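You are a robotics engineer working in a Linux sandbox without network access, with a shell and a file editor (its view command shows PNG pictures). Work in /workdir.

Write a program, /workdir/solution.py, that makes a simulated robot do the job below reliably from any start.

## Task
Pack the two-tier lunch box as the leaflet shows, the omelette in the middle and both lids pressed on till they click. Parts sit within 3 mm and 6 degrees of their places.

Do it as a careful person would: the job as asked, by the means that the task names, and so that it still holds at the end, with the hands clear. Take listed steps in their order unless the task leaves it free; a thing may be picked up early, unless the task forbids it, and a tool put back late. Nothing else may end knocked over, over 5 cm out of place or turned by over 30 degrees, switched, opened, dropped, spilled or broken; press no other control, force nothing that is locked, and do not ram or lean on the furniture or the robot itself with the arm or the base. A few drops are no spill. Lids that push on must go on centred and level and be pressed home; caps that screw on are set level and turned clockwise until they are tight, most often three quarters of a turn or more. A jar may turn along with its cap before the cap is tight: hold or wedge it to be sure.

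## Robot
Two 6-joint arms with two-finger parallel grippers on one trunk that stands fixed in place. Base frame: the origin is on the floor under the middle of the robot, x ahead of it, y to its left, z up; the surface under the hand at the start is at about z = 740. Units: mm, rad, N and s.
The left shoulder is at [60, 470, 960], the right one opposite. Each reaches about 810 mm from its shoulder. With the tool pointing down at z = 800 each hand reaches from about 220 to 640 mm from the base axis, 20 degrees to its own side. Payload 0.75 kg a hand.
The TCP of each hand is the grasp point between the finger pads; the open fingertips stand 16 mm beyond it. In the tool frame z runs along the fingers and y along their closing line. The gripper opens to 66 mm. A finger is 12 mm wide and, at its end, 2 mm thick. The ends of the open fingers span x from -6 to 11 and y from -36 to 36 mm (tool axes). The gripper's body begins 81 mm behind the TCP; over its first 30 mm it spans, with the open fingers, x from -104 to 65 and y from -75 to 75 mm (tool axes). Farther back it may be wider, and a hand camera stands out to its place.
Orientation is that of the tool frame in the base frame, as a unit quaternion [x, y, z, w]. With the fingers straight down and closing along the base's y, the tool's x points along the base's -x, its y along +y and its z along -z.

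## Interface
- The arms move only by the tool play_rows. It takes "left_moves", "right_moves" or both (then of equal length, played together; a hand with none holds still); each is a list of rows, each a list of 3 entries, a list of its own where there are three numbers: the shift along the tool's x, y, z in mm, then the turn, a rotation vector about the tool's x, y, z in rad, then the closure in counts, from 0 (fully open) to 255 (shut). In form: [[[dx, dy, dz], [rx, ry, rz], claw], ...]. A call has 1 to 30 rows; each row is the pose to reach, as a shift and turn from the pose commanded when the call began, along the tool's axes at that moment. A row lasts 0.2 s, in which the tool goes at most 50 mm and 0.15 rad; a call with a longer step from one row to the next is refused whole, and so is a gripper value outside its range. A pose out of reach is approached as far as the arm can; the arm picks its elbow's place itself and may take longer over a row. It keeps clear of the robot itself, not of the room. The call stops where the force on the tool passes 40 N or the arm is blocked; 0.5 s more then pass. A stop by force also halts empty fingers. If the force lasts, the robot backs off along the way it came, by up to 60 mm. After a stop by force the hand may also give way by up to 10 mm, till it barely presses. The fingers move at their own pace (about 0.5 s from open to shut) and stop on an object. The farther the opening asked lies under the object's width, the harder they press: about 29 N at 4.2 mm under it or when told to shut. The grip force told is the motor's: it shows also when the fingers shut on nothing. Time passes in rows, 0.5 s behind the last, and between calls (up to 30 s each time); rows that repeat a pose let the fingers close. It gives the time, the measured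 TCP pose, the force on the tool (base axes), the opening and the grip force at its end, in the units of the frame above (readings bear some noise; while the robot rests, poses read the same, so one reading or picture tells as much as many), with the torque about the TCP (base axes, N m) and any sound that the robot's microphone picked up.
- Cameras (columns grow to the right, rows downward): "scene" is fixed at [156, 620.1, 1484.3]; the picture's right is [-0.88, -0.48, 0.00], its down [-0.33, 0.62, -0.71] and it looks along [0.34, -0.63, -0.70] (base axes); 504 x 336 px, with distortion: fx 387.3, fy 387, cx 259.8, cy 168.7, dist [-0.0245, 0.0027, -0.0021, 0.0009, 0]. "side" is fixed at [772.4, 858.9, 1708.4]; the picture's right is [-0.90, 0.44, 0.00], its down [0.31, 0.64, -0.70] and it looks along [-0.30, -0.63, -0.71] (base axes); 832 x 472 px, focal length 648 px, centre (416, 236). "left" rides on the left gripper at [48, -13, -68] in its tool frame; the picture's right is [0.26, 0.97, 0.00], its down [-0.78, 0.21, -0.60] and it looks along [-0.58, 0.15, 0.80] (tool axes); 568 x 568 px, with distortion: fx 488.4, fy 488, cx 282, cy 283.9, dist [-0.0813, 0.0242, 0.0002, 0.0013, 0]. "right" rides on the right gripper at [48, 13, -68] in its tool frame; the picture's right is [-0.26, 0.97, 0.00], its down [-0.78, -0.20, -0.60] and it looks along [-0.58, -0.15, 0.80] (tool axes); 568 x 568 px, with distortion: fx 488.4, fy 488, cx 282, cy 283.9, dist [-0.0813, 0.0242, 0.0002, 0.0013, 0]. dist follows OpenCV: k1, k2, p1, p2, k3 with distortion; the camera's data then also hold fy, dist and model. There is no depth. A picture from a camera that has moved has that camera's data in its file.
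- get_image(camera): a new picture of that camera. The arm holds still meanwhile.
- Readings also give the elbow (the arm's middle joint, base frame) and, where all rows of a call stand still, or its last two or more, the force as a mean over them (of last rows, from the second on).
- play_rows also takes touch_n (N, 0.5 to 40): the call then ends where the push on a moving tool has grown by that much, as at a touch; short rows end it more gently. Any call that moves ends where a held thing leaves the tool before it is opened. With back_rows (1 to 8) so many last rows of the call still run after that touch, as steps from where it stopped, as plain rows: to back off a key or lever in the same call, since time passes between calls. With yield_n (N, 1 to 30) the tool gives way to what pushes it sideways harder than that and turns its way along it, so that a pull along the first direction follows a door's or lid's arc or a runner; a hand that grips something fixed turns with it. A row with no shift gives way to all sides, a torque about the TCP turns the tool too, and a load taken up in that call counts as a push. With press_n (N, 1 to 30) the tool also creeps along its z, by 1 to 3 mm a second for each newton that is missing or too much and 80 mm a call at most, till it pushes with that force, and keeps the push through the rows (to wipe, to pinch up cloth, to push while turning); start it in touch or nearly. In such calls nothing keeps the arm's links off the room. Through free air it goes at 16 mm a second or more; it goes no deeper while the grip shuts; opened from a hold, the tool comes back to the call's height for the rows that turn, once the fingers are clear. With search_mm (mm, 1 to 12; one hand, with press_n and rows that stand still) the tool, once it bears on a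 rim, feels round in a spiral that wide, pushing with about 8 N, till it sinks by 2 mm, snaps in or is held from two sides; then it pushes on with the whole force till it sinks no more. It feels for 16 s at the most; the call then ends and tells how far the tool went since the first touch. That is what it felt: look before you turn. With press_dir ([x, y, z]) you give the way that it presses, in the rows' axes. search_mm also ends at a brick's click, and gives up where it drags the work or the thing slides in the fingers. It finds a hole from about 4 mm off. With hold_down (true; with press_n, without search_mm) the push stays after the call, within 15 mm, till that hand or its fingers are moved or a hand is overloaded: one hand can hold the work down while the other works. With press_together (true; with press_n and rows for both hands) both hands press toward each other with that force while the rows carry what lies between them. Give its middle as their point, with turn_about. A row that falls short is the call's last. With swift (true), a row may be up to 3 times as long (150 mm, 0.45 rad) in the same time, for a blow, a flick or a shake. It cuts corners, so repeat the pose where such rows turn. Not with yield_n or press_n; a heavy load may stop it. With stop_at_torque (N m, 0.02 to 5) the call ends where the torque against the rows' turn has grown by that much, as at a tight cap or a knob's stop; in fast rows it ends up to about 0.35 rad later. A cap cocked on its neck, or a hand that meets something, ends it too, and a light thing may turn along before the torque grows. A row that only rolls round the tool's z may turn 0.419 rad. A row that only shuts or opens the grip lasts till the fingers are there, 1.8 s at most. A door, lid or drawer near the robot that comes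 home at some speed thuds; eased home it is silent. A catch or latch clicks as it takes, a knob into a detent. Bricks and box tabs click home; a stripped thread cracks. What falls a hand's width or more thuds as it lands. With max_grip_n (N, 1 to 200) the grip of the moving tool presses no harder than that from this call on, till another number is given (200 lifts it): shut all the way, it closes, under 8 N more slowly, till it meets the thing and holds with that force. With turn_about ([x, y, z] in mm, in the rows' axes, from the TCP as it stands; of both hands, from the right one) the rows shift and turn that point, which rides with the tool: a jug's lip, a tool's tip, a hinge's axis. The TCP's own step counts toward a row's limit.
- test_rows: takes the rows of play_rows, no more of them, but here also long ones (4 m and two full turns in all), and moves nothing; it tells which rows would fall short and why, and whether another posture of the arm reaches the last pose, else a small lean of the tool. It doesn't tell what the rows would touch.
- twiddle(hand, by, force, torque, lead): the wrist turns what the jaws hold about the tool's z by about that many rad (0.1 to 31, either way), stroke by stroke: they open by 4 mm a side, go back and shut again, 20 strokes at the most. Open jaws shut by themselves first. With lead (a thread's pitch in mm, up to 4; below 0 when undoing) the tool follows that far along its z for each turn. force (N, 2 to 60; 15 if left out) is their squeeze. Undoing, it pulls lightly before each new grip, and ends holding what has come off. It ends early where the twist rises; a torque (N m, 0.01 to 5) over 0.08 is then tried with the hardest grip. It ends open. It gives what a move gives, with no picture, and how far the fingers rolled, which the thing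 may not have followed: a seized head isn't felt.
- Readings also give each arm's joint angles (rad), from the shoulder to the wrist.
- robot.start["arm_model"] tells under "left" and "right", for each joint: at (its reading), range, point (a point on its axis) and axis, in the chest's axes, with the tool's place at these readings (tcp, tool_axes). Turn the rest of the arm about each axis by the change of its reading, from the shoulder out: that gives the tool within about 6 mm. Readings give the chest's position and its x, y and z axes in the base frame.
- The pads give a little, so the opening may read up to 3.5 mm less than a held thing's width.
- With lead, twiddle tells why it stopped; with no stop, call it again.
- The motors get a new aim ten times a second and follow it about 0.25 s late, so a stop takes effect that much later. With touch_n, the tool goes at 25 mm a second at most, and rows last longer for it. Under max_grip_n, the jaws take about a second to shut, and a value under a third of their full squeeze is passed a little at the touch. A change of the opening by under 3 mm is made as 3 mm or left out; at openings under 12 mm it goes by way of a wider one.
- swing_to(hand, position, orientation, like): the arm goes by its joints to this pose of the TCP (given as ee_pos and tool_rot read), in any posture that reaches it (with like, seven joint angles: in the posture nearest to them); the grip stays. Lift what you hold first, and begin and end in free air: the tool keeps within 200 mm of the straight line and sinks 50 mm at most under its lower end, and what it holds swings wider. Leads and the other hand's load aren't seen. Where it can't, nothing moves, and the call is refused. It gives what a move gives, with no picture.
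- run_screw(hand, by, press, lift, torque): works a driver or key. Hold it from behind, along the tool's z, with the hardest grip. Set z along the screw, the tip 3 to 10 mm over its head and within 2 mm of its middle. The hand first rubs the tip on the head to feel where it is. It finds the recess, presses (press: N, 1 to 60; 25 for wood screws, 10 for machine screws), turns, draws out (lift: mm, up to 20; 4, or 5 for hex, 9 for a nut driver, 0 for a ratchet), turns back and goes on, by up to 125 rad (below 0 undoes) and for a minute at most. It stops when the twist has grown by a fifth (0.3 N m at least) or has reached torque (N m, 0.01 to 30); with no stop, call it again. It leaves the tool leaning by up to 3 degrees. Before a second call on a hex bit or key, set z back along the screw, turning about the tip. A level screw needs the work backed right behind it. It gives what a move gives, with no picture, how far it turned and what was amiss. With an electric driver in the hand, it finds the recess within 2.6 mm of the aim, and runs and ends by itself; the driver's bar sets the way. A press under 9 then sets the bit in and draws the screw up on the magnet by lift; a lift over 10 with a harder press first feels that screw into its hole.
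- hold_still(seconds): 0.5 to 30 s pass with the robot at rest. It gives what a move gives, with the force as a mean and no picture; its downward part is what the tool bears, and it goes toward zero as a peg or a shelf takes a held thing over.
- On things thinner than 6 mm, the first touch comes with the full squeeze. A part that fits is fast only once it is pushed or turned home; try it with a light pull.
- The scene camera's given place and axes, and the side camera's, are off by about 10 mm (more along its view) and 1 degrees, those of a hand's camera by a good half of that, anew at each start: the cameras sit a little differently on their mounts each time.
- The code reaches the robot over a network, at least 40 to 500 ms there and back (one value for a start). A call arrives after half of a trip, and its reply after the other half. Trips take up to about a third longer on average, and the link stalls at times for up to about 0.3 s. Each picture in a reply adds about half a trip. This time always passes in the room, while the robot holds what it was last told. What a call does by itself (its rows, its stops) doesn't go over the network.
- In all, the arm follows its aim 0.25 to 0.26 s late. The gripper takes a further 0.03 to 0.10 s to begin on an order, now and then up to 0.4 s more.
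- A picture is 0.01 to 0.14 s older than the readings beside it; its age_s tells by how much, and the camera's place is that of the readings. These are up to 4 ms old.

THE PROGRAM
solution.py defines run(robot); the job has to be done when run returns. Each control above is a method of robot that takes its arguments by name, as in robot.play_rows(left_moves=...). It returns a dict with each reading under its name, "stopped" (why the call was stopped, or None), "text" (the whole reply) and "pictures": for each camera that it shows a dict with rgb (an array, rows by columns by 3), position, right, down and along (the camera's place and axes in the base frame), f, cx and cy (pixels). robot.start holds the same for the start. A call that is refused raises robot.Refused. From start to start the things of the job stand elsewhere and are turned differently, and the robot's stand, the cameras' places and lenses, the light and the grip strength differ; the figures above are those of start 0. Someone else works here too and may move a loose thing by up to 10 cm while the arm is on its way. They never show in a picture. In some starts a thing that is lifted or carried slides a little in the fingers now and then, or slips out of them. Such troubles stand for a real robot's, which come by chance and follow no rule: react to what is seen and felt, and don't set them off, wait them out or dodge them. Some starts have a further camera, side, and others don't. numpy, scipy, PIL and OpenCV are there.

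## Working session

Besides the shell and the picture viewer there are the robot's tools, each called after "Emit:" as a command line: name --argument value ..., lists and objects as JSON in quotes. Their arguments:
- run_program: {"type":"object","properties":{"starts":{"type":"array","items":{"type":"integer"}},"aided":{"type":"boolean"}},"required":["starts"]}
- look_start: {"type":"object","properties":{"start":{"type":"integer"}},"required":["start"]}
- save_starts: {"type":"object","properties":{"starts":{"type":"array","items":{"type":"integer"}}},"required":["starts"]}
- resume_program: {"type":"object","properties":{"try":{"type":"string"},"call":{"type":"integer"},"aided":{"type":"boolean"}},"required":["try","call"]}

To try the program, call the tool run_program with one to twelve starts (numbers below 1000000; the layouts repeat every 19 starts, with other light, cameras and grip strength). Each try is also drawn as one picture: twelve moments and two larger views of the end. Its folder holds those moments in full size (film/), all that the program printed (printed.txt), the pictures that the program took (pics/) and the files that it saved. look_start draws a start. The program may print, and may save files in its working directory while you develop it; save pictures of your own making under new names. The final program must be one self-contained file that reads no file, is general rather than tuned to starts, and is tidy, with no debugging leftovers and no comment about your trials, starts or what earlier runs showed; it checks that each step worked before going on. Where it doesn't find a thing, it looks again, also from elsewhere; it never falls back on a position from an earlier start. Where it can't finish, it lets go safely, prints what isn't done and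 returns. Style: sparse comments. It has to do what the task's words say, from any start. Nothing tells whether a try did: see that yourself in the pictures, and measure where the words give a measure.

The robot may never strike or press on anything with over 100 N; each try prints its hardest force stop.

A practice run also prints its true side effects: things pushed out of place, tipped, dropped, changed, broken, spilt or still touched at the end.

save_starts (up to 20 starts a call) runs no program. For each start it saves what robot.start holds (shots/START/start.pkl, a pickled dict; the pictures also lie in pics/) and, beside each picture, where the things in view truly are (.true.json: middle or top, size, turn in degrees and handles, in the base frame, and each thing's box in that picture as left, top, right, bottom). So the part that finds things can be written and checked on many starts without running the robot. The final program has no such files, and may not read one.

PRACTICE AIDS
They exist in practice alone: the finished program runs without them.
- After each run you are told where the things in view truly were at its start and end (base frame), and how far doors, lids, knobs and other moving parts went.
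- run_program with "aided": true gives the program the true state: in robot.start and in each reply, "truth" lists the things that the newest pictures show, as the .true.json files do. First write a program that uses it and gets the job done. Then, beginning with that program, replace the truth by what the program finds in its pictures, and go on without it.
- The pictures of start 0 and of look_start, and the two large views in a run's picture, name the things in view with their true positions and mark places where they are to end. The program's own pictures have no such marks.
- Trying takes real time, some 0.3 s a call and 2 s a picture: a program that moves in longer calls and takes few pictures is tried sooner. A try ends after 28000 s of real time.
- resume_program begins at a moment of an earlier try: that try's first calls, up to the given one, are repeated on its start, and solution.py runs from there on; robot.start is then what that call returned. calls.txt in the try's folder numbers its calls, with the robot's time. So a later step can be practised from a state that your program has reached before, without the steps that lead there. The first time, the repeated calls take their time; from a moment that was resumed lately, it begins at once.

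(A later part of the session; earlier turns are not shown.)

View /workdir/runs/026_start13/film.png

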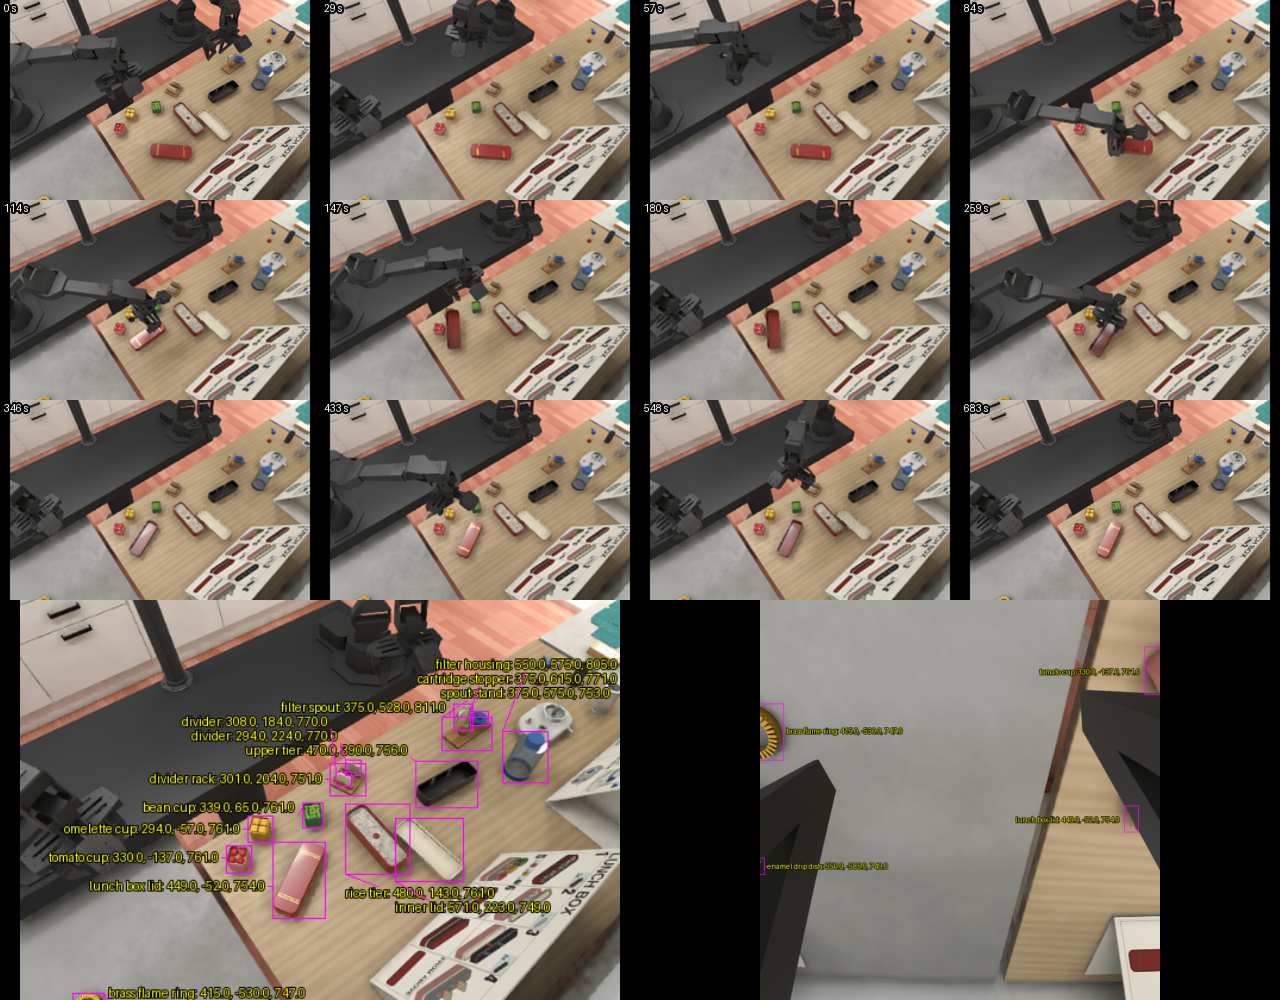

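```bash
cd /workdir && wc -l src/*.py old/final_a.py && cat src/job.py
```

```text
   214 src/arm.py
   123 src/belief.py
    25 src/chaos.py
    45 src/dbg.py
    40 src/exp1.py
    17 src/exp10.py
    23 src/exp2.py
    13 src/exp3.py
    74 src/exp4.py
    23 src/exp5.py
    12 src/exp6.py
    11 src/exp7.py
    20 src/exp8.py
    10 src/exp9.py
    25 src/exph.py
   496 src/job.py
   102 src/kin.py
   113 src/parts.py
   176 src/plan.py
    97 src/spot.py
   255 src/vis.py
   173 src/world.py
  1713 old/final_a.py
  3800 total


Seat = namedtuple("Seat", "parent height entry clear play")
SEATS = {"inner": Seat("rice", 36, 6, 6, 2.8), "upper": Seat("inner", 10, 8, 8, 2.8), "divider": Seat("upper", 4, 28, 28, 2.8),
         "lid": Seat("upper", 25, 7, 24, 2.8), **{cup: Seat("upper", 4, 28, 41, 2.4) for cup in CUPS}}
POCKET_SEAT = Seat("rack", RACK_FLOOR, 12, 12, 6)
LID_FACES = {"inner": 10, "lid": 28}
STEPS = (("inner", 0), ("upper", 0), ("divider1", SLOT), ("divider2", -SLOT),
         ("bean", 2 * SLOT), ("omelette", 0), ("tomato", -2 * SLOT), ("lid", 0))
ALOFT = pose([360, 0, TABLE + 150])
SURVEY = ((380, 280, 0.35), (570, 320, -0.1), (560, 90, 0.6), (360, 60, 0.9))


class Packer(World):
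    def __init__(self, robot):
        super().__init__(robot)
        self.seated, self.heard, self.troubles = set(), 0, (Trouble, robot.Refused, np.linalg.LinAlgError)

    def clicks(self):
        return sum(arm.clicks for arm in self.arms)

    def clicked(self):
        return self.clicks() > self.heard

    def floor(self, arm):
        """The height that the hand and its load keep on the way, to pass over all else."""
        top = max([T[2, 3] + b.size[2] for b, T in self.scene().items() if b.mover() is not arm.held] + [TABLE + 51])
        return top + (22 if arm.held else 50)

    def park(self, arm):
        T = pose([420 if arm.held else 300, -340 * SIGN[arm.side], 990], down(0.3 * SIGN[arm.side]))
        if np.linalg.norm(arm.at()[:3, 3] - T[:3, 3]) > 40:
            arm.travel(T, self.floor(arm))

    def aim(self, arm, point, yaw, pitch, away):
        """A hand pose from which the camera looks at a point; it leans as far as the reach demands."""
        turns = [down(yaw * SIGN[arm.side], lean) for lean in np.arange(pitch, 0.55, 0.05)]
        poses = [pose(point - R @ (arm.mount[:3, 2] * away + arm.mount[:3, 3]), R) for R in turns]
        return arm.above(min(poses, key=lambda T: max(arm.span(T), 590)), self.floor(arm) - 15)

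    def scan(self, arm, point, yaw, away, roots):
        self.park(arm.mate)
        arm.claw = 0.0
        arm.travel(self.aim(arm, np.array([*point[:2], TABLE]), yaw, -0.25, away), TABLE + 160)
        shot = arm.shoot()
        for root in roots:
            if not root.askew() and (root.doubts < 2 or self.riders(root)):
                self.locate(arm, shot, root)
        self.table.add(shot, arm.camera())
        debug_look(self, arm, shot, {}, ())  #D
        return View(shot, arm.camera(), self.blockers(arm, None, self.scene()))

    def roots(self):
        return [b for b in self.things.values() if b.parent is None]

    def missing(self):
        return [b for b in self.roots() if not b.known()]

    def survey(self, turn, roots):
        return [self.scan(arm, [x, -SIGN[arm.side] * y], yaw + turn, 400, roots())
                for arm, (x, y, yaw) in itertools.product(self.arms, SURVEY) if roots() and not arm.held]

    def seek(self, root):
        """Looks round a thing's last place, also for neighbours that it may have shoved."""
        place, views = root.at()[:3, 3], []
        near = [b for b in self.roots() if np.linalg.norm(b.at()[:3, 3] - place) < 250]
        for other in near:
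            other.merit = min(other.merit, 0.5)
        for arm in sorted(self.arms, key=lambda a: np.linalg.norm(a.shoulder - place)):
            outward = np.arctan2(*(place - arm.shoulder)[1::-1]) * SIGN[arm.side]
            for swing, ahead in ((-0.3, 40), (0.5, -20), (-1.0, 80)):
                if not root.known() and not arm.held:
                    views.append(self.scan(arm, place + [ahead, 0, 0], outward + swing, 360, near))
        self.hunt(root, views, 250)

    def find(self):
        """Looks for what is missing: round its last place, then all over the table."""
        for root in self.missing():
            if root.at()[0, 3] > 150:
                self.seek(root)
        views = self.survey(0.5, self.missing) + self.survey(-0.4, self.missing)
        for root in self.missing():
            self.hunt(root, views, np.inf)
        if self.missing():
            raise Trouble("can't find the " + ", ".join(b.name for b in self.missing()))

    def lose(self, body):
        body.mover().forget()
        body.mover().doubts += 1
        raise Trouble(f"the {body.name} isn't where it was")

    def expect(self, arm, body):
        if not self.look(arm, body)[0]:
            self.lose(body)

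    def watch(self, arm, point, busy):
        """Brings the idle hand to where it sees a point from the side, clear of the other hand at the pose busy."""
        taken = np.vstack([apply(raised(busy, h), hand_points(66)) for h in range(0, 250, 40)])[::3]
        for away in range(300, 460, 15):
            T = self.aim(arm, point, 1.4, 0.28, away)
            if np.linalg.norm(apply(T, hand_points(66))[::3, None] - taken, axis=2).min() > 55:
                break
        arm.claw = 0.0
        arm.travel(T, self.floor(arm))

    def approach(self, arm, body, grasp, opening):
        """Brings the hand to just over a thing, looking at it on the way."""
        planned = body.at()
        back, depth = (-grasp[:3, 2], 31) if body.tips else (UP, body.size[2] - apply(grasp, TIP)[2])
        over = lambda h: body.at() @ pose(back * (depth + h)) @ grasp
        self.park(arm.mate)
        arm.claw = claw_for(opening)
        arm.travel(over(70), self.floor(arm))
        for height, pace in ((14, 10), (7, 6)):
            self.expect(arm, body)
            if np.abs(misfit(body, planned)).max() > 20:
                raise Trouble(f"the {body.name} has been moved")
            arm.line(over(height), pace)
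        arm.settle(over(7), sideways=1.2, height=2.5)

    def pick(self, arm, body, grasp):
        hold = HOLDS[body.kind]
        arm.failed.append(body.at() @ grasp)
        self.approach(arm, body, grasp, hold.opening)
        arm.line(body.at() @ grasp, 6)
        state(arm, 'down', body.at() @ grasp)  #D
        if arm.tip()[2] > apply(body.at() @ grasp, TIP)[2] + 7:
            raise Trouble(f"the fingers met something at the {body.name}")
        arm.settle(body.at() @ grasp, sideways=1.2, height=1.0, tries=4)
        arm.grip(0, max_grip_n=hold.force)
        state(arm, 'gripped', body.at() @ grasp)  #D
        if abs(arm.opening - hold.width + 0.5) > min(hold.width / 2, 3):
            arm.grip(hold.opening)
            self.lose(body)
        arm.failed.pop()
        self.take(arm, body)
        arm.line(raised(arm.at(), 22), 8, STILL)
        self.check_hold(arm)

    def take(self, arm, body):
        """From now on the thing rides with the hand, squared up and centred by the jaws."""
        if body.parent is None or body.parent.kind == "rack":
            body.home = body.parent, body.local()
        inside = pose(-TIP) @ inv(arm.at()) @ body.at()
        across = inside[:3, np.abs(inside[1, :3]).argmax()]
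        inside = pose(TIP, rotmat(np.cross(across * np.sign(across[1]), [0, 1, 0]))) @ inside
        inside[1, 3] = 0
        self.nudge(body.mover())
        body.put(arm, inside, spread(1.2, 0.5, 1.2, 1.2, 2.5, 1), spread(2, 0.3, 3, 0.7, 4, 0.7), inv(inside) @ pose(TIP))
        arm.held, body.merit, body.doubts = body, 1.0, 0
        self.seated.discard(body)

    def nudge(self, body):
        if body.parent is None:
            self.belief.loosen(body.index, planar(1, 0.7))

    def check_hold(self, arm):
        """Whether the hand's camera shows what it holds; None where it is hidden."""
        body = arm.held
        if arm.opening < 0.3 * HOLDS[body.kind].width:
            raise Trouble(f"the {body.name} has slipped out")
        self.belief.loosen(body.index, body.slack * 0.1)
        seen, = self.look(arm, body)
        if seen is False:
            self.belief.loosen(body.index, body.slack)
        log('   in hand', fmt(body.local()), apply(inv(body.local()), TIP))  #D
        return seen

    def let_go(self, arm, parent):
        body, T = arm.held, arm.held.at()
        arm.grip(release(body))
        arm.held = None
        if parent:
            self.nudge(parent.mover())
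            body.put(parent, inv(parent.at()) @ T, spread(1, 1, 1.5, 1.5, 1, 1))
        else:
            body.lay(T, 2, 2)
        arm.line(raised(arm.at(), body.size[2] + max(T[2, 3], TABLE) - arm.tip()[2] + 12), 6, STILL)
        arm.line(raised(arm.at(), 60))

    def set_down(self, arm, goal):
        body = arm.held
        hand = lambda h: raised(goal, h) @ inv(body.local())
        arm.travel(hand(25), self.floor(arm))
        self.check_hold(arm) or self.check_hold(arm)
        arm.settle(hand(6), sideways=2, height=2)
        arm.line(hand(-3), 4, STILL)
        log('   down', misfit(body, goal).round(1).tolist())  #D
        arm.ease()
        if bottom(body, body.at()) > bottom(body, goal) + 7:
            raise Trouble(f"something is in the way of the {body.name}")
        try:
            for T in descent(body, goal, hand(-3)):
                arm.line(T, 6, -5 * UP)
                state(arm, 'descent', T)  #D
        finally:
            self.let_go(arm, None)
        if body.tips:
            body.forget()
            self.find()
        else:
            self.expect(arm, body)

    def inspect(self, arm, parent):
        """Both cameras look at the held thing and at what it goes into."""
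        body, own = arm.held, self.check_hold(arm)
        there, seen = self.look(arm.mate, parent.mover(), body)
        if not there:
            self.lose(parent)
        if False in (own, seen) and True not in (own, seen):
            raise Trouble(f"the {body.name} can't be seen in the hand")

    def lower(self, arm, goal, entry):
        """Lowers what the hand holds step by step, till it is down or gets caught."""
        body = arm.held
        hand = lambda h: raised(goal, h) @ inv(body.local())
        behind = lambda h: misfit(body, goal)[:, 2].mean() > max(h, 0) + 3
        for height in np.linspace(entry - 5, -2 if body.kind in CUPS else -4, int(entry / 10) + 2):
            arm.line(hand(height), 4, STILL)
            if behind(height):
                arm.line(hand(height), 4, STILL)
            state(arm, f'lower {height:.0f} {misfit(body, goal).round(1).tolist()}', hand(0))  #D
            if behind(height):
                break
            if body.kind in CUPS and 0 < height < 6:
                arm.settle(hand(3), sideways=0.8, height=2.5, tries=3)
        arm.ease()
        state(arm, 'eased', hand(0))  #D

    def centre(self, arm, goal):
        """Sets a cup down anew, aiming against its last slide, till it stands in the middle of its place."""
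        body, aim = arm.held, goal
        for attempt in range(5):
            off = misfit(body, goal).mean(0) * [1, 1, 0]
            log('   centre', attempt, misfit(body, goal).mean(0))  #D
            if np.linalg.norm(off) < 1.1 + 0.15 * attempt:
                return
            aim = aim @ pose(-0.4 * off)
            arm.settle(raised(aim, 3) @ inv(body.local()), sideways=0.7, height=1.5, tries=4)
            arm.line(raised(aim, -1.5) @ inv(body.local()), 4, STILL)
            arm.ease()

    def insert(self, arm, parent, place, seat):
        """Lowers what the hand holds to a place in its parent's frame, and lets go once it sits there."""
        body, goal = arm.held, lambda: parent.at() @ place
        hand = lambda h: raised(goal(), h) @ inv(body.local())
        self.park(arm.mate)
        arm.travel(hand(seat.clear + 25), self.floor(arm))
        self.watch(arm.mate, apply(goal(), 10 * UP), hand(0))
        for _ in range(4):
            self.inspect(arm, parent)
            log('   gaps', misfit(body, goal()).round(1).tolist())  #D
            if seat.clear > seat.entry:
                arm.settle(hand(seat.clear + 6), sideways=1.2, height=2.5)
            arm.line(hand(seat.entry + 8), 6)
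            self.inspect(arm, parent)
            log('   gaps', misfit(body, goal()).round(1).tolist())  #D
            arm.settle(hand(seat.entry + 3.5), apply(body.local(), corners(body)), 0.7, 1.8)
            self.lower(arm, goal(), seat.entry)
            self.nudge(parent.mover())
            self.inspect(arm, parent)
            log('   gaps end', misfit(body, goal()).round(1).tolist())  #D
            if misfit(body, goal())[:, 2].max() < 3.5:
                if body.kind in CUPS:
                    self.centre(arm, goal())
                elif body.kind in LID_FACES:
                    self.push(arm, body, hand(-2), 25)
                    self.check_hold(arm)
                self.let_go(arm, parent)
                return self.confirm(body, place, seat)
            arm.line(hand(seat.clear + 20), 8, STILL)
        raise Trouble(f"the {body.name} doesn't go in")

    def confirm(self, body, place, seat):
        """Checks with both cameras that a thing sits in its place."""
        seen = [self.look(arm, body, body.mover())[0] for arm in self.arms]
        gaps = misfit(body, body.parent.at() @ place)
        log('   placed', body.name, seen, fmt(inv(place) @ body.local()))  #D
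        if not any(seen) or gaps[:, 2].max() > 3.8 or np.linalg.norm(gaps[:, :2].mean(0)) > seat.play:
            if not self.clicked():
                self.seated.discard(body)
            self.belief.loosen(body.index, spread(2, 2, 2, 3, 2, 2))
            raise Trouble(f"the {body.name} doesn't sit right")
        if seat is not POCKET_SEAT:
            snug = body.size[0] > 100
            body.put(body.parent, place, spread(0.4, 0.4, 0.4, 0.2, 0.1, 0.2) if snug else spread(1.2, 0.8, 0.3, 1, 1, 1.5))

    def push(self, arm, body, T, limit):
        """Pushes a lid down ever harder, up to limit N, till it clicks."""
        for force in range(10, limit + 1, 5):
            arm.line(T, 4, -force * UP)
            state(arm, f'press {force}', T)  #D
            if self.clicked():
                self.seated.add(body)
                break
        arm.ease()
        state(arm, 'eased', T)  #D

    def press(self, body):
        """Presses on a lid with shut fingers, at one spot after another."""
        arm = min(self.arms, key=lambda a: a.tip()[2] + np.linalg.norm(a.tip() - body.at()[:3, 3]))
        place = pose([0, 0, SEATS[body.kind].height], rz(np.pi * np.round(heading(body.local()) / np.pi)))
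        turns = [down(heading(arm.at()) + np.pi, lean) for lean in (0, 0.12, -0.12, 0.24, -0.24)]
        for x in (0, 45, -45):
            face = lambda h: apply(body.at(), np.array([x, 0, LID_FACES[body.kind] + h]))
            R = min(turns, key=lambda R: max(arm.span(pose(face(0), R) @ pose(-TIP)), 585))
            over = lambda h: pose(face(h), R) @ pose(-TIP)
            arm.travel(over(50), arm.lowest(over(50)))
            self.expect(arm, body)
            arm.grip(0, max_grip_n=200)
            arm.settle(over(6), sideways=1.2, height=2)
            arm.line(over(-2), 4, STILL)
            self.push(arm, body, over(-2), 30)
            arm.line(over(50), 10, STILL)
            arm.grip(66)
            self.nudge(body.mover())
            if self.clicked():
                break
        self.belief.loosen(body.index, spread(0.5, 0.5, 1.5, 1, 0.7, 0.5))
        self.confirm(body, place, SEATS[body.kind])
        if not self.clicked():
            raise Trouble(f"the {body.name} doesn't click")

    def tow(self, body, move):
        """Draws a thing over the table with the fingertips."""
        log('tow', body.name, move.arm.side, move.cost, fmt(move.grasp), fmt(body.at()), fmt(move.goal))  #D
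        arm, push = move.arm, -5 * UP * smooth(body)
        self.approach(arm, body, move.grasp, TOW_OPENING)
        arm.line(raised(body.at() @ move.grasp, -2 * push.any()), 4, push)
        state(arm, 'tow', body.at() @ move.grasp)  #D
        arm.line(raised(move.goal @ move.grasp, -2 * push.any()), 6, push)
        state(arm, 'towed', move.goal @ move.grasp)  #D
        arm.line(raised(arm.at(), 30), 6, STILL)
        body.lay(move.goal, 10, 10)
        body.forget()
        self.find()

    def apart(self, body):
        """The scene without what rides on a thing."""
        return {b: T for b, T in self.scene().items() if b is body or b.mover() is not body}

    def fetch(self, body, goal, lean=20):
        """Picks a thing up so that it can be set down at goal, by way of a nearer spot if need be."""
        for _ in range(5):
            scene = self.apart(body)
            goals = aims(body, scene, goal, self.table.edges())
            move = route(picks(self.arms, body, scene, lean), body, goals, scene)
            if not move and self.put_aside(body, goal, {}):
                continue
            move = move or route(picks(self.arms, body, scene, 40), body, goals, scene)
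            if move:
                log('fetch', body.name, move.arm.side, move.cost, fmt(move.grasp))  #D
                self.pick(move.arm, body, move.grasp)
                return move
            move = body.parent is None and tows(self.arms, body, scene, self.table.edges())
            self.tow(body, move) if move else self.clear_way(body)
        raise Trouble(f"no way to bring the {body.name}")

    def put_aside(self, body, goal, keep_free):
        move = stage(self.arms, body, goal, self.apart(body), self.table.edges(), keep_free)
        if move:
            log('aside', body.name, move.arm.side, move.cost, fmt(move.grasp), fmt(move.goal))  #D
            self.pick(move.arm, body, move.grasp)
            self.set_down(move.arm, move.goal)
        return move

    def clear_way(self, body):
        """Puts aside the nearest neighbour that hems a thing in."""
        T = body.at()
        ahead = pose([*90 * unit(SHOULDERS[beyond(T, 0).argmin()] - T[:2, 3]), 0]) @ T
        scene = {b: P for b, P in self.apart(body).items() if b.parent is None and b is not body and b.kind not in FIXED + ("rice",)}
        gaps = room(body, np.array([T, ahead]), scene, self.table.edges()).min(0)
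        for gap, other in sorted(zip(gaps, scene), key=lambda pair: pair[0]):
            if gap < 40 and self.put_aside(other, raised(self.things["rice"].at(), 50), {Body(Belief(), body.name): ahead}):
                return
        raise Trouble(f"the {body.name} can't be reached")

    def make_room(self):
        """Has the box stand free, where both hands can work on it."""
        rice, fixed = self.things["rice"], {b for b in self.things.values() if b.kind in FIXED}
        while True:
            scene = {b: T for b, T in self.scene().items() if b.parent is None}
            site, blockers = choose_site(rice, scene, fixed, self.table.edges(), 400 if self.seated else 60)
            log('site', self.table.edges(), site is not None and fmt(site), [b.name for b in blockers])  #D
            spare = rice.at() if site is None else site
            stuck = [b for b in blockers if not self.put_aside(b, raised(spare, 50), {Body(Belief(), "rice"): spare})]
            if not stuck:
                break
            fixed.update(stuck)
        if site is not None:
            move = self.fetch(rice, site, 40)
            self.set_down(move.arm, move.goal)

    def tidy(self):
        """Stands whatever has fallen askew upright on the table again, the topmost first."""
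        for _ in range(8):
            body = max((b for b in self.roots() if b.askew()), key=lambda b: b.at()[2, 3], default=None)
            if body is None:
                return
            if not body.perched():
                move = self.fetch(body, ALOFT)
                self.set_down(move.arm, move.goal)
            elif not self.put_aside(body, ALOFT, {}):
                self.clear_way(body)
        raise Trouble("something won't stand upright")

    def review(self):
        """Looks along the dividers and sets right any cup that has slid toward one, before the lid hides it."""
        upper = self.things["upper"]
        dividers, cups = ({self.things[name]: x for name, x in STEPS if name in names} for names in (DIVIDERS, CUPS))
        across = heading(upper.at()) % np.pi - np.pi / 2
        arm = self.arms[int(across > 0)]
        self.park(arm.mate)
        arm.claw = 0.0
        arm.travel(self.aim(arm, apply(upper.at(), 40 * UP), abs(across), -0.25, 250), self.floor(arm))
        for cup in self.seated.intersection(cups):
            self.belief.loosen(cup.index, planar(1.5, 2))
        if not any(self.look(arm, *dividers, *cups)):
            self.lose(upper)
        middle = np.mean([b.local()[0, 3] for b in dividers])
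        log('   review', middle.round(1), [(cup.local()[:2, 3] - [middle + x, 0]).round(1).tolist() for cup, x in cups.items()])  #D
        self.seated -= {cup for cup, x in cups.items() if abs(cup.local()[0, 3] - middle - x) > 2.2}
        for cup, x in cups.items():
            if cup not in self.seated:
                self.pack(cup, x)

    def pack(self, body, x):
        seat = SEATS[body.kind]
        parent = self.things[seat.parent]
        if body in self.seated:
            return self.press(body)
        self.tidy()
        self.make_room()
        if body.kind == "lid":
            self.review()
        planned, self.heard = parent.at(), self.clicks()
        move = self.fetch(body, planned @ pose([x, 0, seat.height]))
        self.insert(move.arm, parent, inv(planned) @ move.goal, seat)
        self.seated.add(body)
        if body.kind in LID_FACES and not self.clicked():
            self.press(body)

    def recover(self):
        """Gets the hands clear and empty, and finds whatever has gone astray."""
        for arm in self.arms:
            body = arm.held
            arm.send([arm.command] * 3)
            if body and arm.opening < 0.3 * HOLDS[body.kind].width:
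                body.lay(body.at(), 10, 10)
                body.forget()
                arm.held = None
            if arm.lowest(arm.at()) < self.floor(arm) - 30:
                arm.line(raised(arm.at(), 45), 8, STILL)
        self.find()
        for arm in self.arms:
            if arm.held:
                parent, place = arm.held.home
                self.park(arm.mate)
                self.insert(arm, parent, place, POCKET_SEAT) if parent else self.set_down(arm, place)

    def retire(self, arm):
        """Lets go of whatever the hand still holds, as low over its old place as it will go, and clears the table."""
        if arm.held:
            parent, place = arm.held.home
            goal = parent.at() @ place if parent else place
            arm.travel(raised(goal, 35) @ inv(arm.held.local()), self.floor(arm))
            self.lower(arm, goal, 30)
            self.let_go(arm, None)
        self.park(arm)

    def persist(self, step, *args):
        for attempt in range(9):
            try:
                if attempt:
                    self.recover()
                step(*args)
                return True
            except self.troubles as trouble:
                print(f"Trouble: {trouble}.")
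                log('TROUBLE', trouble)  #D
        return False

    def work(self):
        """Packs the box and returns the parts that aren't in it."""
        left = list(STEPS)
        if self.persist(self.survey, 0.0, self.roots) and self.persist(self.find):
            while left and self.persist(self.pack, self.things[left[0][0]], left[0][1]):
                left.pop(0)
        for arm in self.arms:
            self.persist(self.retire, arm)
        return [name for name, _ in left]


def run(robot):
    left = Packer(robot).work()
    print("Not packed: " + ", ".join(left) + "." if left else "The lunch box is packed.")
```

```bash
cd /workdir && cat src/plan.py && cat src/exp10.py && cat src/chaos.py
```

```text
Hold = namedtuple("Hold", "height opening width force turns offsets")
Move = namedtuple("Move", "cost arm grasp goal")
ALONG = (0, 20, 40, 55)
HOLDS = {"rice": Hold(20, 66, 58, 28, (0, 2), ALONG), "inner": Hold(8, 66, 58, 22, (0, 2), ALONG),
         "upper": Hold(14, 66, 52, 20, (0, 2), ALONG), "lid": Hold(6, 66, 58, 22, (0, 2), ALONG),
         "divider": Hold(21, 22, 3, 15, (1, 3), (0,)), **{cup: Hold(30.5, 58, 44, 12, (0, 1, 2, 3), (0,)) for cup in CUPS}}
TOW_OPENING = 28
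FIXED = ("rack", "divider")
SHOULDERS = np.array([[60.0, 470], [60, -470]])


def grasps(body, lean):
    """Hand poses in the thing's frame, with their costs. Leaning and off-centre grasps reach farther."""
    hold, found = HOLDS[body.kind], []
    pitches = [p for p in (0, 7, -7, 14, -14, 20, -20, 27, 33, 39) if abs(p) <= lean] + [-35, -40, -45, 45, 50, 55] * bool(body.tips)
    height, offsets = hold.height, [offset for offset in hold.offsets if offset <= 20 or lean > 25]
    if body.upturned():
        offsets = (45,)
    elif body.kind in CUPS:
        height, offsets = body.size[2] / 2 - 3 if body.tips else height, (0, 12) if body.perched() else offsets
    for turn, pitch, offset, roll in itertools.product(hold.turns, pitches, offsets, (0, 4, -4, 7, -7) if lean > 25 else (0,)):
        R = down(turn * np.pi / 2, np.radians(pitch), np.radians(roll))
        tip = rz(turn * np.pi / 2) @ [-offset * np.sign(pitch), 0, height + 6 * np.sin(np.radians(abs(pitch)))]
        cost = 0.5 * abs(pitch) + 0.02 * pitch ** 2 + (0.6 if body.kind == "rice" else 0.3) * offset + 4 * abs(roll)
        found.append((cost, pose(tip, R) @ pose(-TIP)))
    return found


def strain(arm, T, points, scene):
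    """The cost of a hand pose among the things of a scene; infinite where it can't be taken."""
    span = arm.span(T)
    if span > REACH or min(T[0, 3], T[0, 3] - 260 * T[0, 2]) < 215 or T[2, 2] > -0.54 or not arm.reaches(T):
        return np.inf
    P = apply(T, points)
    gaps = [distance(P, at, body.size).min() for body, at in scene.items() if np.linalg.norm(at[:3, 3] - T[:3, 3]) < 260]
    gap = min(gaps + [P[:, 2].min() - TABLE + 8])
    failures = sum(np.linalg.norm(untwist(inv(F) @ T) * [1, 1, 1, 100, 100, 100]) < 20 for F in arm.failed)
    if gap < 0 or failures > 1:
        return np.inf
    outside = np.maximum(np.abs(P[:, 1]) - 330, 0).max() + 6 * max(250 - T[0, 3], 0)
    return 0.25 * max(14 - gap, 0) ** 2 + 0.3 * max(span - 575, 0) + 1.5 * abs(arm.joints(T)[5]) + 0.05 * outside + 15 * failures


def picks(arms, body, scene, lean):
    points, rest = hand_points(HOLDS[body.kind].opening), {b: T for b, T in scene.items() if b is not body}
    if body.kind == "divider":
        rest = {b: T for b, T in rest.items() if b.kind != "upper"}
    found = [Move(cost + strain(arm, scene[body] @ G, points, rest), arm, G, None) for cost, G in grasps(body, lean) for arm in arms]
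    return sorted((m for m in found if m.cost < np.inf), key=lambda m: m.cost)


def aims(body, scene, goal, edges):
    """The poses that will do on the way to goal. A toppled cup is first turned up where it lies, an upturned lid stood on end."""
    if body.upturned():
        lanes = spots(body, range(310, 500, 45), range(-200, 201, 50), 30)
        on_end = pose([100, 0, body.size[0] / 2], ry(-np.pi / 2))
        return [P for lane in lanes[room(body, lanes, scene, edges).min(1) > 30] for P in turned(lane @ on_end, body)]
    if body.tips:
        quarter = stance(body.tips - 1) @ inv(stance(body.tips))
        return [pose([*scene[body][:2, 3], TABLE], rz(yaw)) @ quarter for yaw in np.arange(16) * np.pi / 8]
    return turned(goal, body)


def descent(body, T, hand):
    """The hand's way while a lid that stands on end at T turns in the fingers and comes down on its rim."""
    if not body.upturned() or T[2, 2] > 0.5:
        return []
    lever = apply(hand, TIP - 9 * UP) - [*apply(T, body.size[2] * UP)[:2], TABLE]
    return [pose(rotmat(np.cross(UP, T[:3, 2]) * angle) @ lever - lever) @ hand for angle in np.linspace(0, 1.48, 9)]


def route(moves, body, goals, scene):
    """The cheapest of these picks that also sets the thing down at one of the goals, or None."""
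    points, best = hand_points(release(body)), Move(np.inf, None, None, None)
    rest = {b: T for b, T in scene.items() if b is not body and (b.kind, body.kind) != ("upper", "divider")}
    for move in moves:
        for T in goals if move.cost < best.cost else ():
            cost = move.cost + strain(move.arm, T @ move.grasp, points, rest)
            if cost < best.cost:
                cost += sum(strain(move.arm, P, points, rest) for P in descent(body, T, T @ move.grasp)[4::4])
                roll = move.arm.joints(T @ move.grasp)[5] - move.arm.joints(scene[body] @ move.grasp)[5]
                cost += 15 * max(abs(roll) - 2.2, 0)
            if cost < best.cost:
                best = move._replace(cost=cost, goal=T)
    return best if best.arm else None


def release(body):
    return min(HOLDS[body.kind].width + 12, 66)


def spots(body, xs, ys, step):
    yaws = np.radians(np.arange(0, 360 if body.tips else 90 if body.kind in CUPS else 180, step))
    return np.array([pose([x, y, TABLE], rz(yaw)) for x, y, yaw in itertools.product(xs, ys, yaws)])


def room(body, places, scene, edges):
    """The gaps between a thing at each of many places and each other thing of the scene; the last is to the table's edge."""
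    outline = ring(*body.size[:2], min(body.size[0] / 2, 8), 12)[0]
    P = np.einsum("nij,kj->nki", places[:, :3, :3], np.vstack([outline, outline * [0.9, 0, 0]])) + places[:, None, :3, 3]
    edge = np.minimum((P[..., :2] - edges).min(2), 290 - np.abs(P[..., 1])).min(1)
    return np.stack([distance(P, T, b.size).min(1) for b, T in scene.items() if b is not body] + [edge], 1)


def beyond(places, limit):
    """By how much places lie farther than limit from the left and the right shoulder."""
    return np.maximum(np.linalg.norm(places[..., None, :2, 3] - SHOULDERS, axis=-1) - limit, 0)


def choose_site(rice, scene, fixed, edges, inertia):
    """Where both hands can fill the box (None: where it is), and the things that have to make way for it."""
    places = np.concatenate([spots(rice, range(270, 470, 10), range(-80, 81, 10), 15), [scene[rice]]])
    others = [b for b in scene if b is not rice]
    gaps = room(rice, places, scene, edges)
    far = np.array([beyond(places @ pose([x, 0, 0]), 568) for x in np.arange(-2, 3) * 2 * SLOT])
    cost = far[1:4].sum((0, 2)) + 20 * np.maximum(np.minimum(far[:3], far[2:]) - 15, 0).sum((0, 2))
    hand = beyond(next(T for b, T in scene.items() if b.kind == "rack"), 0).argmin()
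    cost += sum(30 * beyond(places @ pose([x, 0, 0]), 586)[:, hand] for x in (-SLOT, SLOT))
    cost += sum(np.maximum(262 - (places @ pose([x, 0, 0]))[:, 0, 3], 0) * 20 for x in (-2 * SLOT, 2 * SLOT))
    cost += 8 * np.abs(places[:, 1, 0]) + 0.15 * np.maximum(45 - gaps[:, -1], 0) ** 2 + 300 * np.maximum(15 - gaps[:, -1], 0)
    cost[-1] -= inertia
    crowding = 0.1 * np.maximum(50 - gaps[:, :-1], 0) ** 2 + 300 * np.maximum(18 - gaps[:, :-1], 0)
    crowding[:-1] += 1e6 * (gaps[:-1, :-1] < 8)
    moving = np.array([np.inf if b in fixed else 90 if b.kind in CUPS else 150 for b in others])
    best = (cost + np.minimum(crowding, moving).sum(1)).argmin()
    return places[best] if best < len(places) - 1 else None, [b for b, c, m in zip(others, crowding[best], moving) if c > m]


def stage(arms, body, goal, scene, edges, keep_free):
    """A move to a free spot from which the thing can be taken on to goal, or None."""
    moves = picks(arms, body, scene, 40)
    if not moves or body.kind in FIXED:
        return None
    places = spots(body, range(270, 630, 20), range(-280, 281, 20), 22.5)
    gaps = room(body, places, {**scene, **keep_free}, edges)
    cost = np.where(gaps.min(1) < 12, np.inf, (0.05 * np.maximum(60 - gaps, 0) ** 2 + 6 * np.maximum(22 - gaps, 0)).sum(1))
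    cost += 0.05 * np.linalg.norm(places[:, :3, 3] - scene[body][:3, 3], axis=1)
    first = [any(m.arm is arm for m in moves) for arm in arms]
    second = beyond(goal, 0) < max(beyond(goal, 0).min() + 1, REACH)
    far = beyond(places, 540)[:, first].min(1), beyond(places, 540)[:, second].min(1)
    cost += np.where((far[0] < 170) & (far[1] < 120), far[0] + far[1], np.inf)
    order = [k for k in np.argsort(cost + np.random.default_rng(0).uniform(0, 8, len(cost)))[:200] if cost[k] < np.inf]
    for lean, k in itertools.product((15, 20), order):
        move = route(moves[:80], body, [places[k]] if body.tips else turned(places[k], body), scene)
        later = {**scene, body: places[k]}
        if move and route(picks(arms, body, {**later, **keep_free}, lean), body, aims(body, later, goal, edges), later):
            return move
    return None


def smooth(body):
    """Whether a thing's top gives the fingertips no rim to hook."""
    return body.kind == "lid" or body.tips > 0


def tows(arms, body, scene, edges):
    """Fingertips on top of a thing that can't be grasped, and a clear way to draw it to where it can; or None."""
    T, rest, found = scene[body], {b: T for b, T in scene.items() if b is not body}, []
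    for arm, swing, pitch in itertools.product(arms, (0, -0.4, 0.4), np.radians(np.arange(0, 56, 5))):
        out = T[:3, 3] - arm.shoulder
        top = T[:3, 3] + (body.size[2] - 6 * (not smooth(body))) * UP
        hand = pose(top, down(np.arctan2(out[1], out[0]) + swing, pitch)) @ pose(-TIP)
        found.append(Move(30 * pitch + 5 * abs(swing) + strain(arm, hand, hand_points(TOW_OPENING), rest), arm, inv(T) @ hand, None))
    move = min(found, key=lambda m: m.cost)
    if move.cost < np.inf:
        inward, gaps = unit((move.arm.shoulder - T[:3, 3]) * [1, 1, 0]), np.minimum(room(body, T[None], scene, edges) - 1, 12)
        angles = sorted(np.arange(-10, 11) * 0.3, key=abs)
        for angles, lean, length in itertools.product((angles[:7], angles[7:]), (27, 40), (60, 90, 120, 150)):
            for angle in angles:
                way = np.array([pose(rz(angle) @ inward * d) @ T for d in np.linspace(10, length, 8)])
                clear = all(strain(move.arm, P @ move.grasp, hand_points(TOW_OPENING), rest) < np.inf for P in way[1::2])
                if clear and (room(body, way, scene, edges) > gaps).all() and picks(arms, body, {**scene, body: way[-2]}, lean):
                    return move._replace(goal=way[-1])
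    return None


def work(s):
    s.persist(s.survey, 0.0, s.roots); s.persist(s.find)
    lid=s.things['lid']
    def over():
        if lid.tips: return
        lid.tips=2; log('CHAOS over')
        move=s.fetch(lid,ALOFT); s.set_down(move.arm,move.goal)
    for k in range(2):
        s.persist(over)
        log('CHAOS tips',lid.tips,fmt(lid.at())); print('after over',lid.tips)
        s.persist(s.tidy)
        log('CHAOS tips',lid.tips,fmt(lid.at())); print('after tidy',lid.tips)
    for arm in s.arms: s.persist(s.retire,arm)
    return ['test']
Packer.work=work


CH=SimpleNamespace(rng=None,done={},p=0.7,kinds=('inner','upper','lid')+CUPS,total=0,most=5)
_travel,_send=Arm.travel,Arm.send
def travel(s,T,floor):
    if CH.rng is None: CH.rng=np.random.default_rng(int(abs(s.robot.start['left_ee_pos'][0])*10+abs(s.robot.start['right_ee_pos'][1])*1000))
    s.drop=None
    if s.held and s.held.kind in CH.kinds and s.held.name not in CH.done and CH.total<CH.most and T[2,3]>800:
        CH.done[s.held.name]=1
        if CH.rng.random()<(0.9 if s.held.kind in CUPS else 0.6): s.drop=CH.rng.uniform(.45,1); CH.total+=1
    _travel(s,T,floor)
def send(s,targets,**o):
    if getattr(s,'drop',None) and np.linalg.norm((targets[-1]-targets[0])[:2,3])>40:
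        k=min(max(int(len(targets)*s.drop)-2,1),24); s.drop=None; t=targets[:k+2]; t=t+[t[-1]]*3
        steps=[untwist(inv(s.command)@T) for T in t]
        s.note(s.robot.play_rows(**{s.side+'_moves':[[d[:3].tolist(),d[3:].tolist(),s.claw if i<k else 0.0] for i,d in enumerate(steps)]}),t[-1])
        s.claw=0.0; s.line(raised(s.at(),30)); s.grip(0); s.adrift=True
        log('CHAOS',s.held.name,fmt(s.held.at()))
        raise Trouble('dropped on purpose')
    _send(s,targets,**o)
Arm.travel,Arm.send=travel,send
_push=Packer.push
def push(s,arm,body,T,limit):
    if not arm.held or CH.rng.random()<0.4: _push(s,arm,body,T,limit)
Packer.push=push
```

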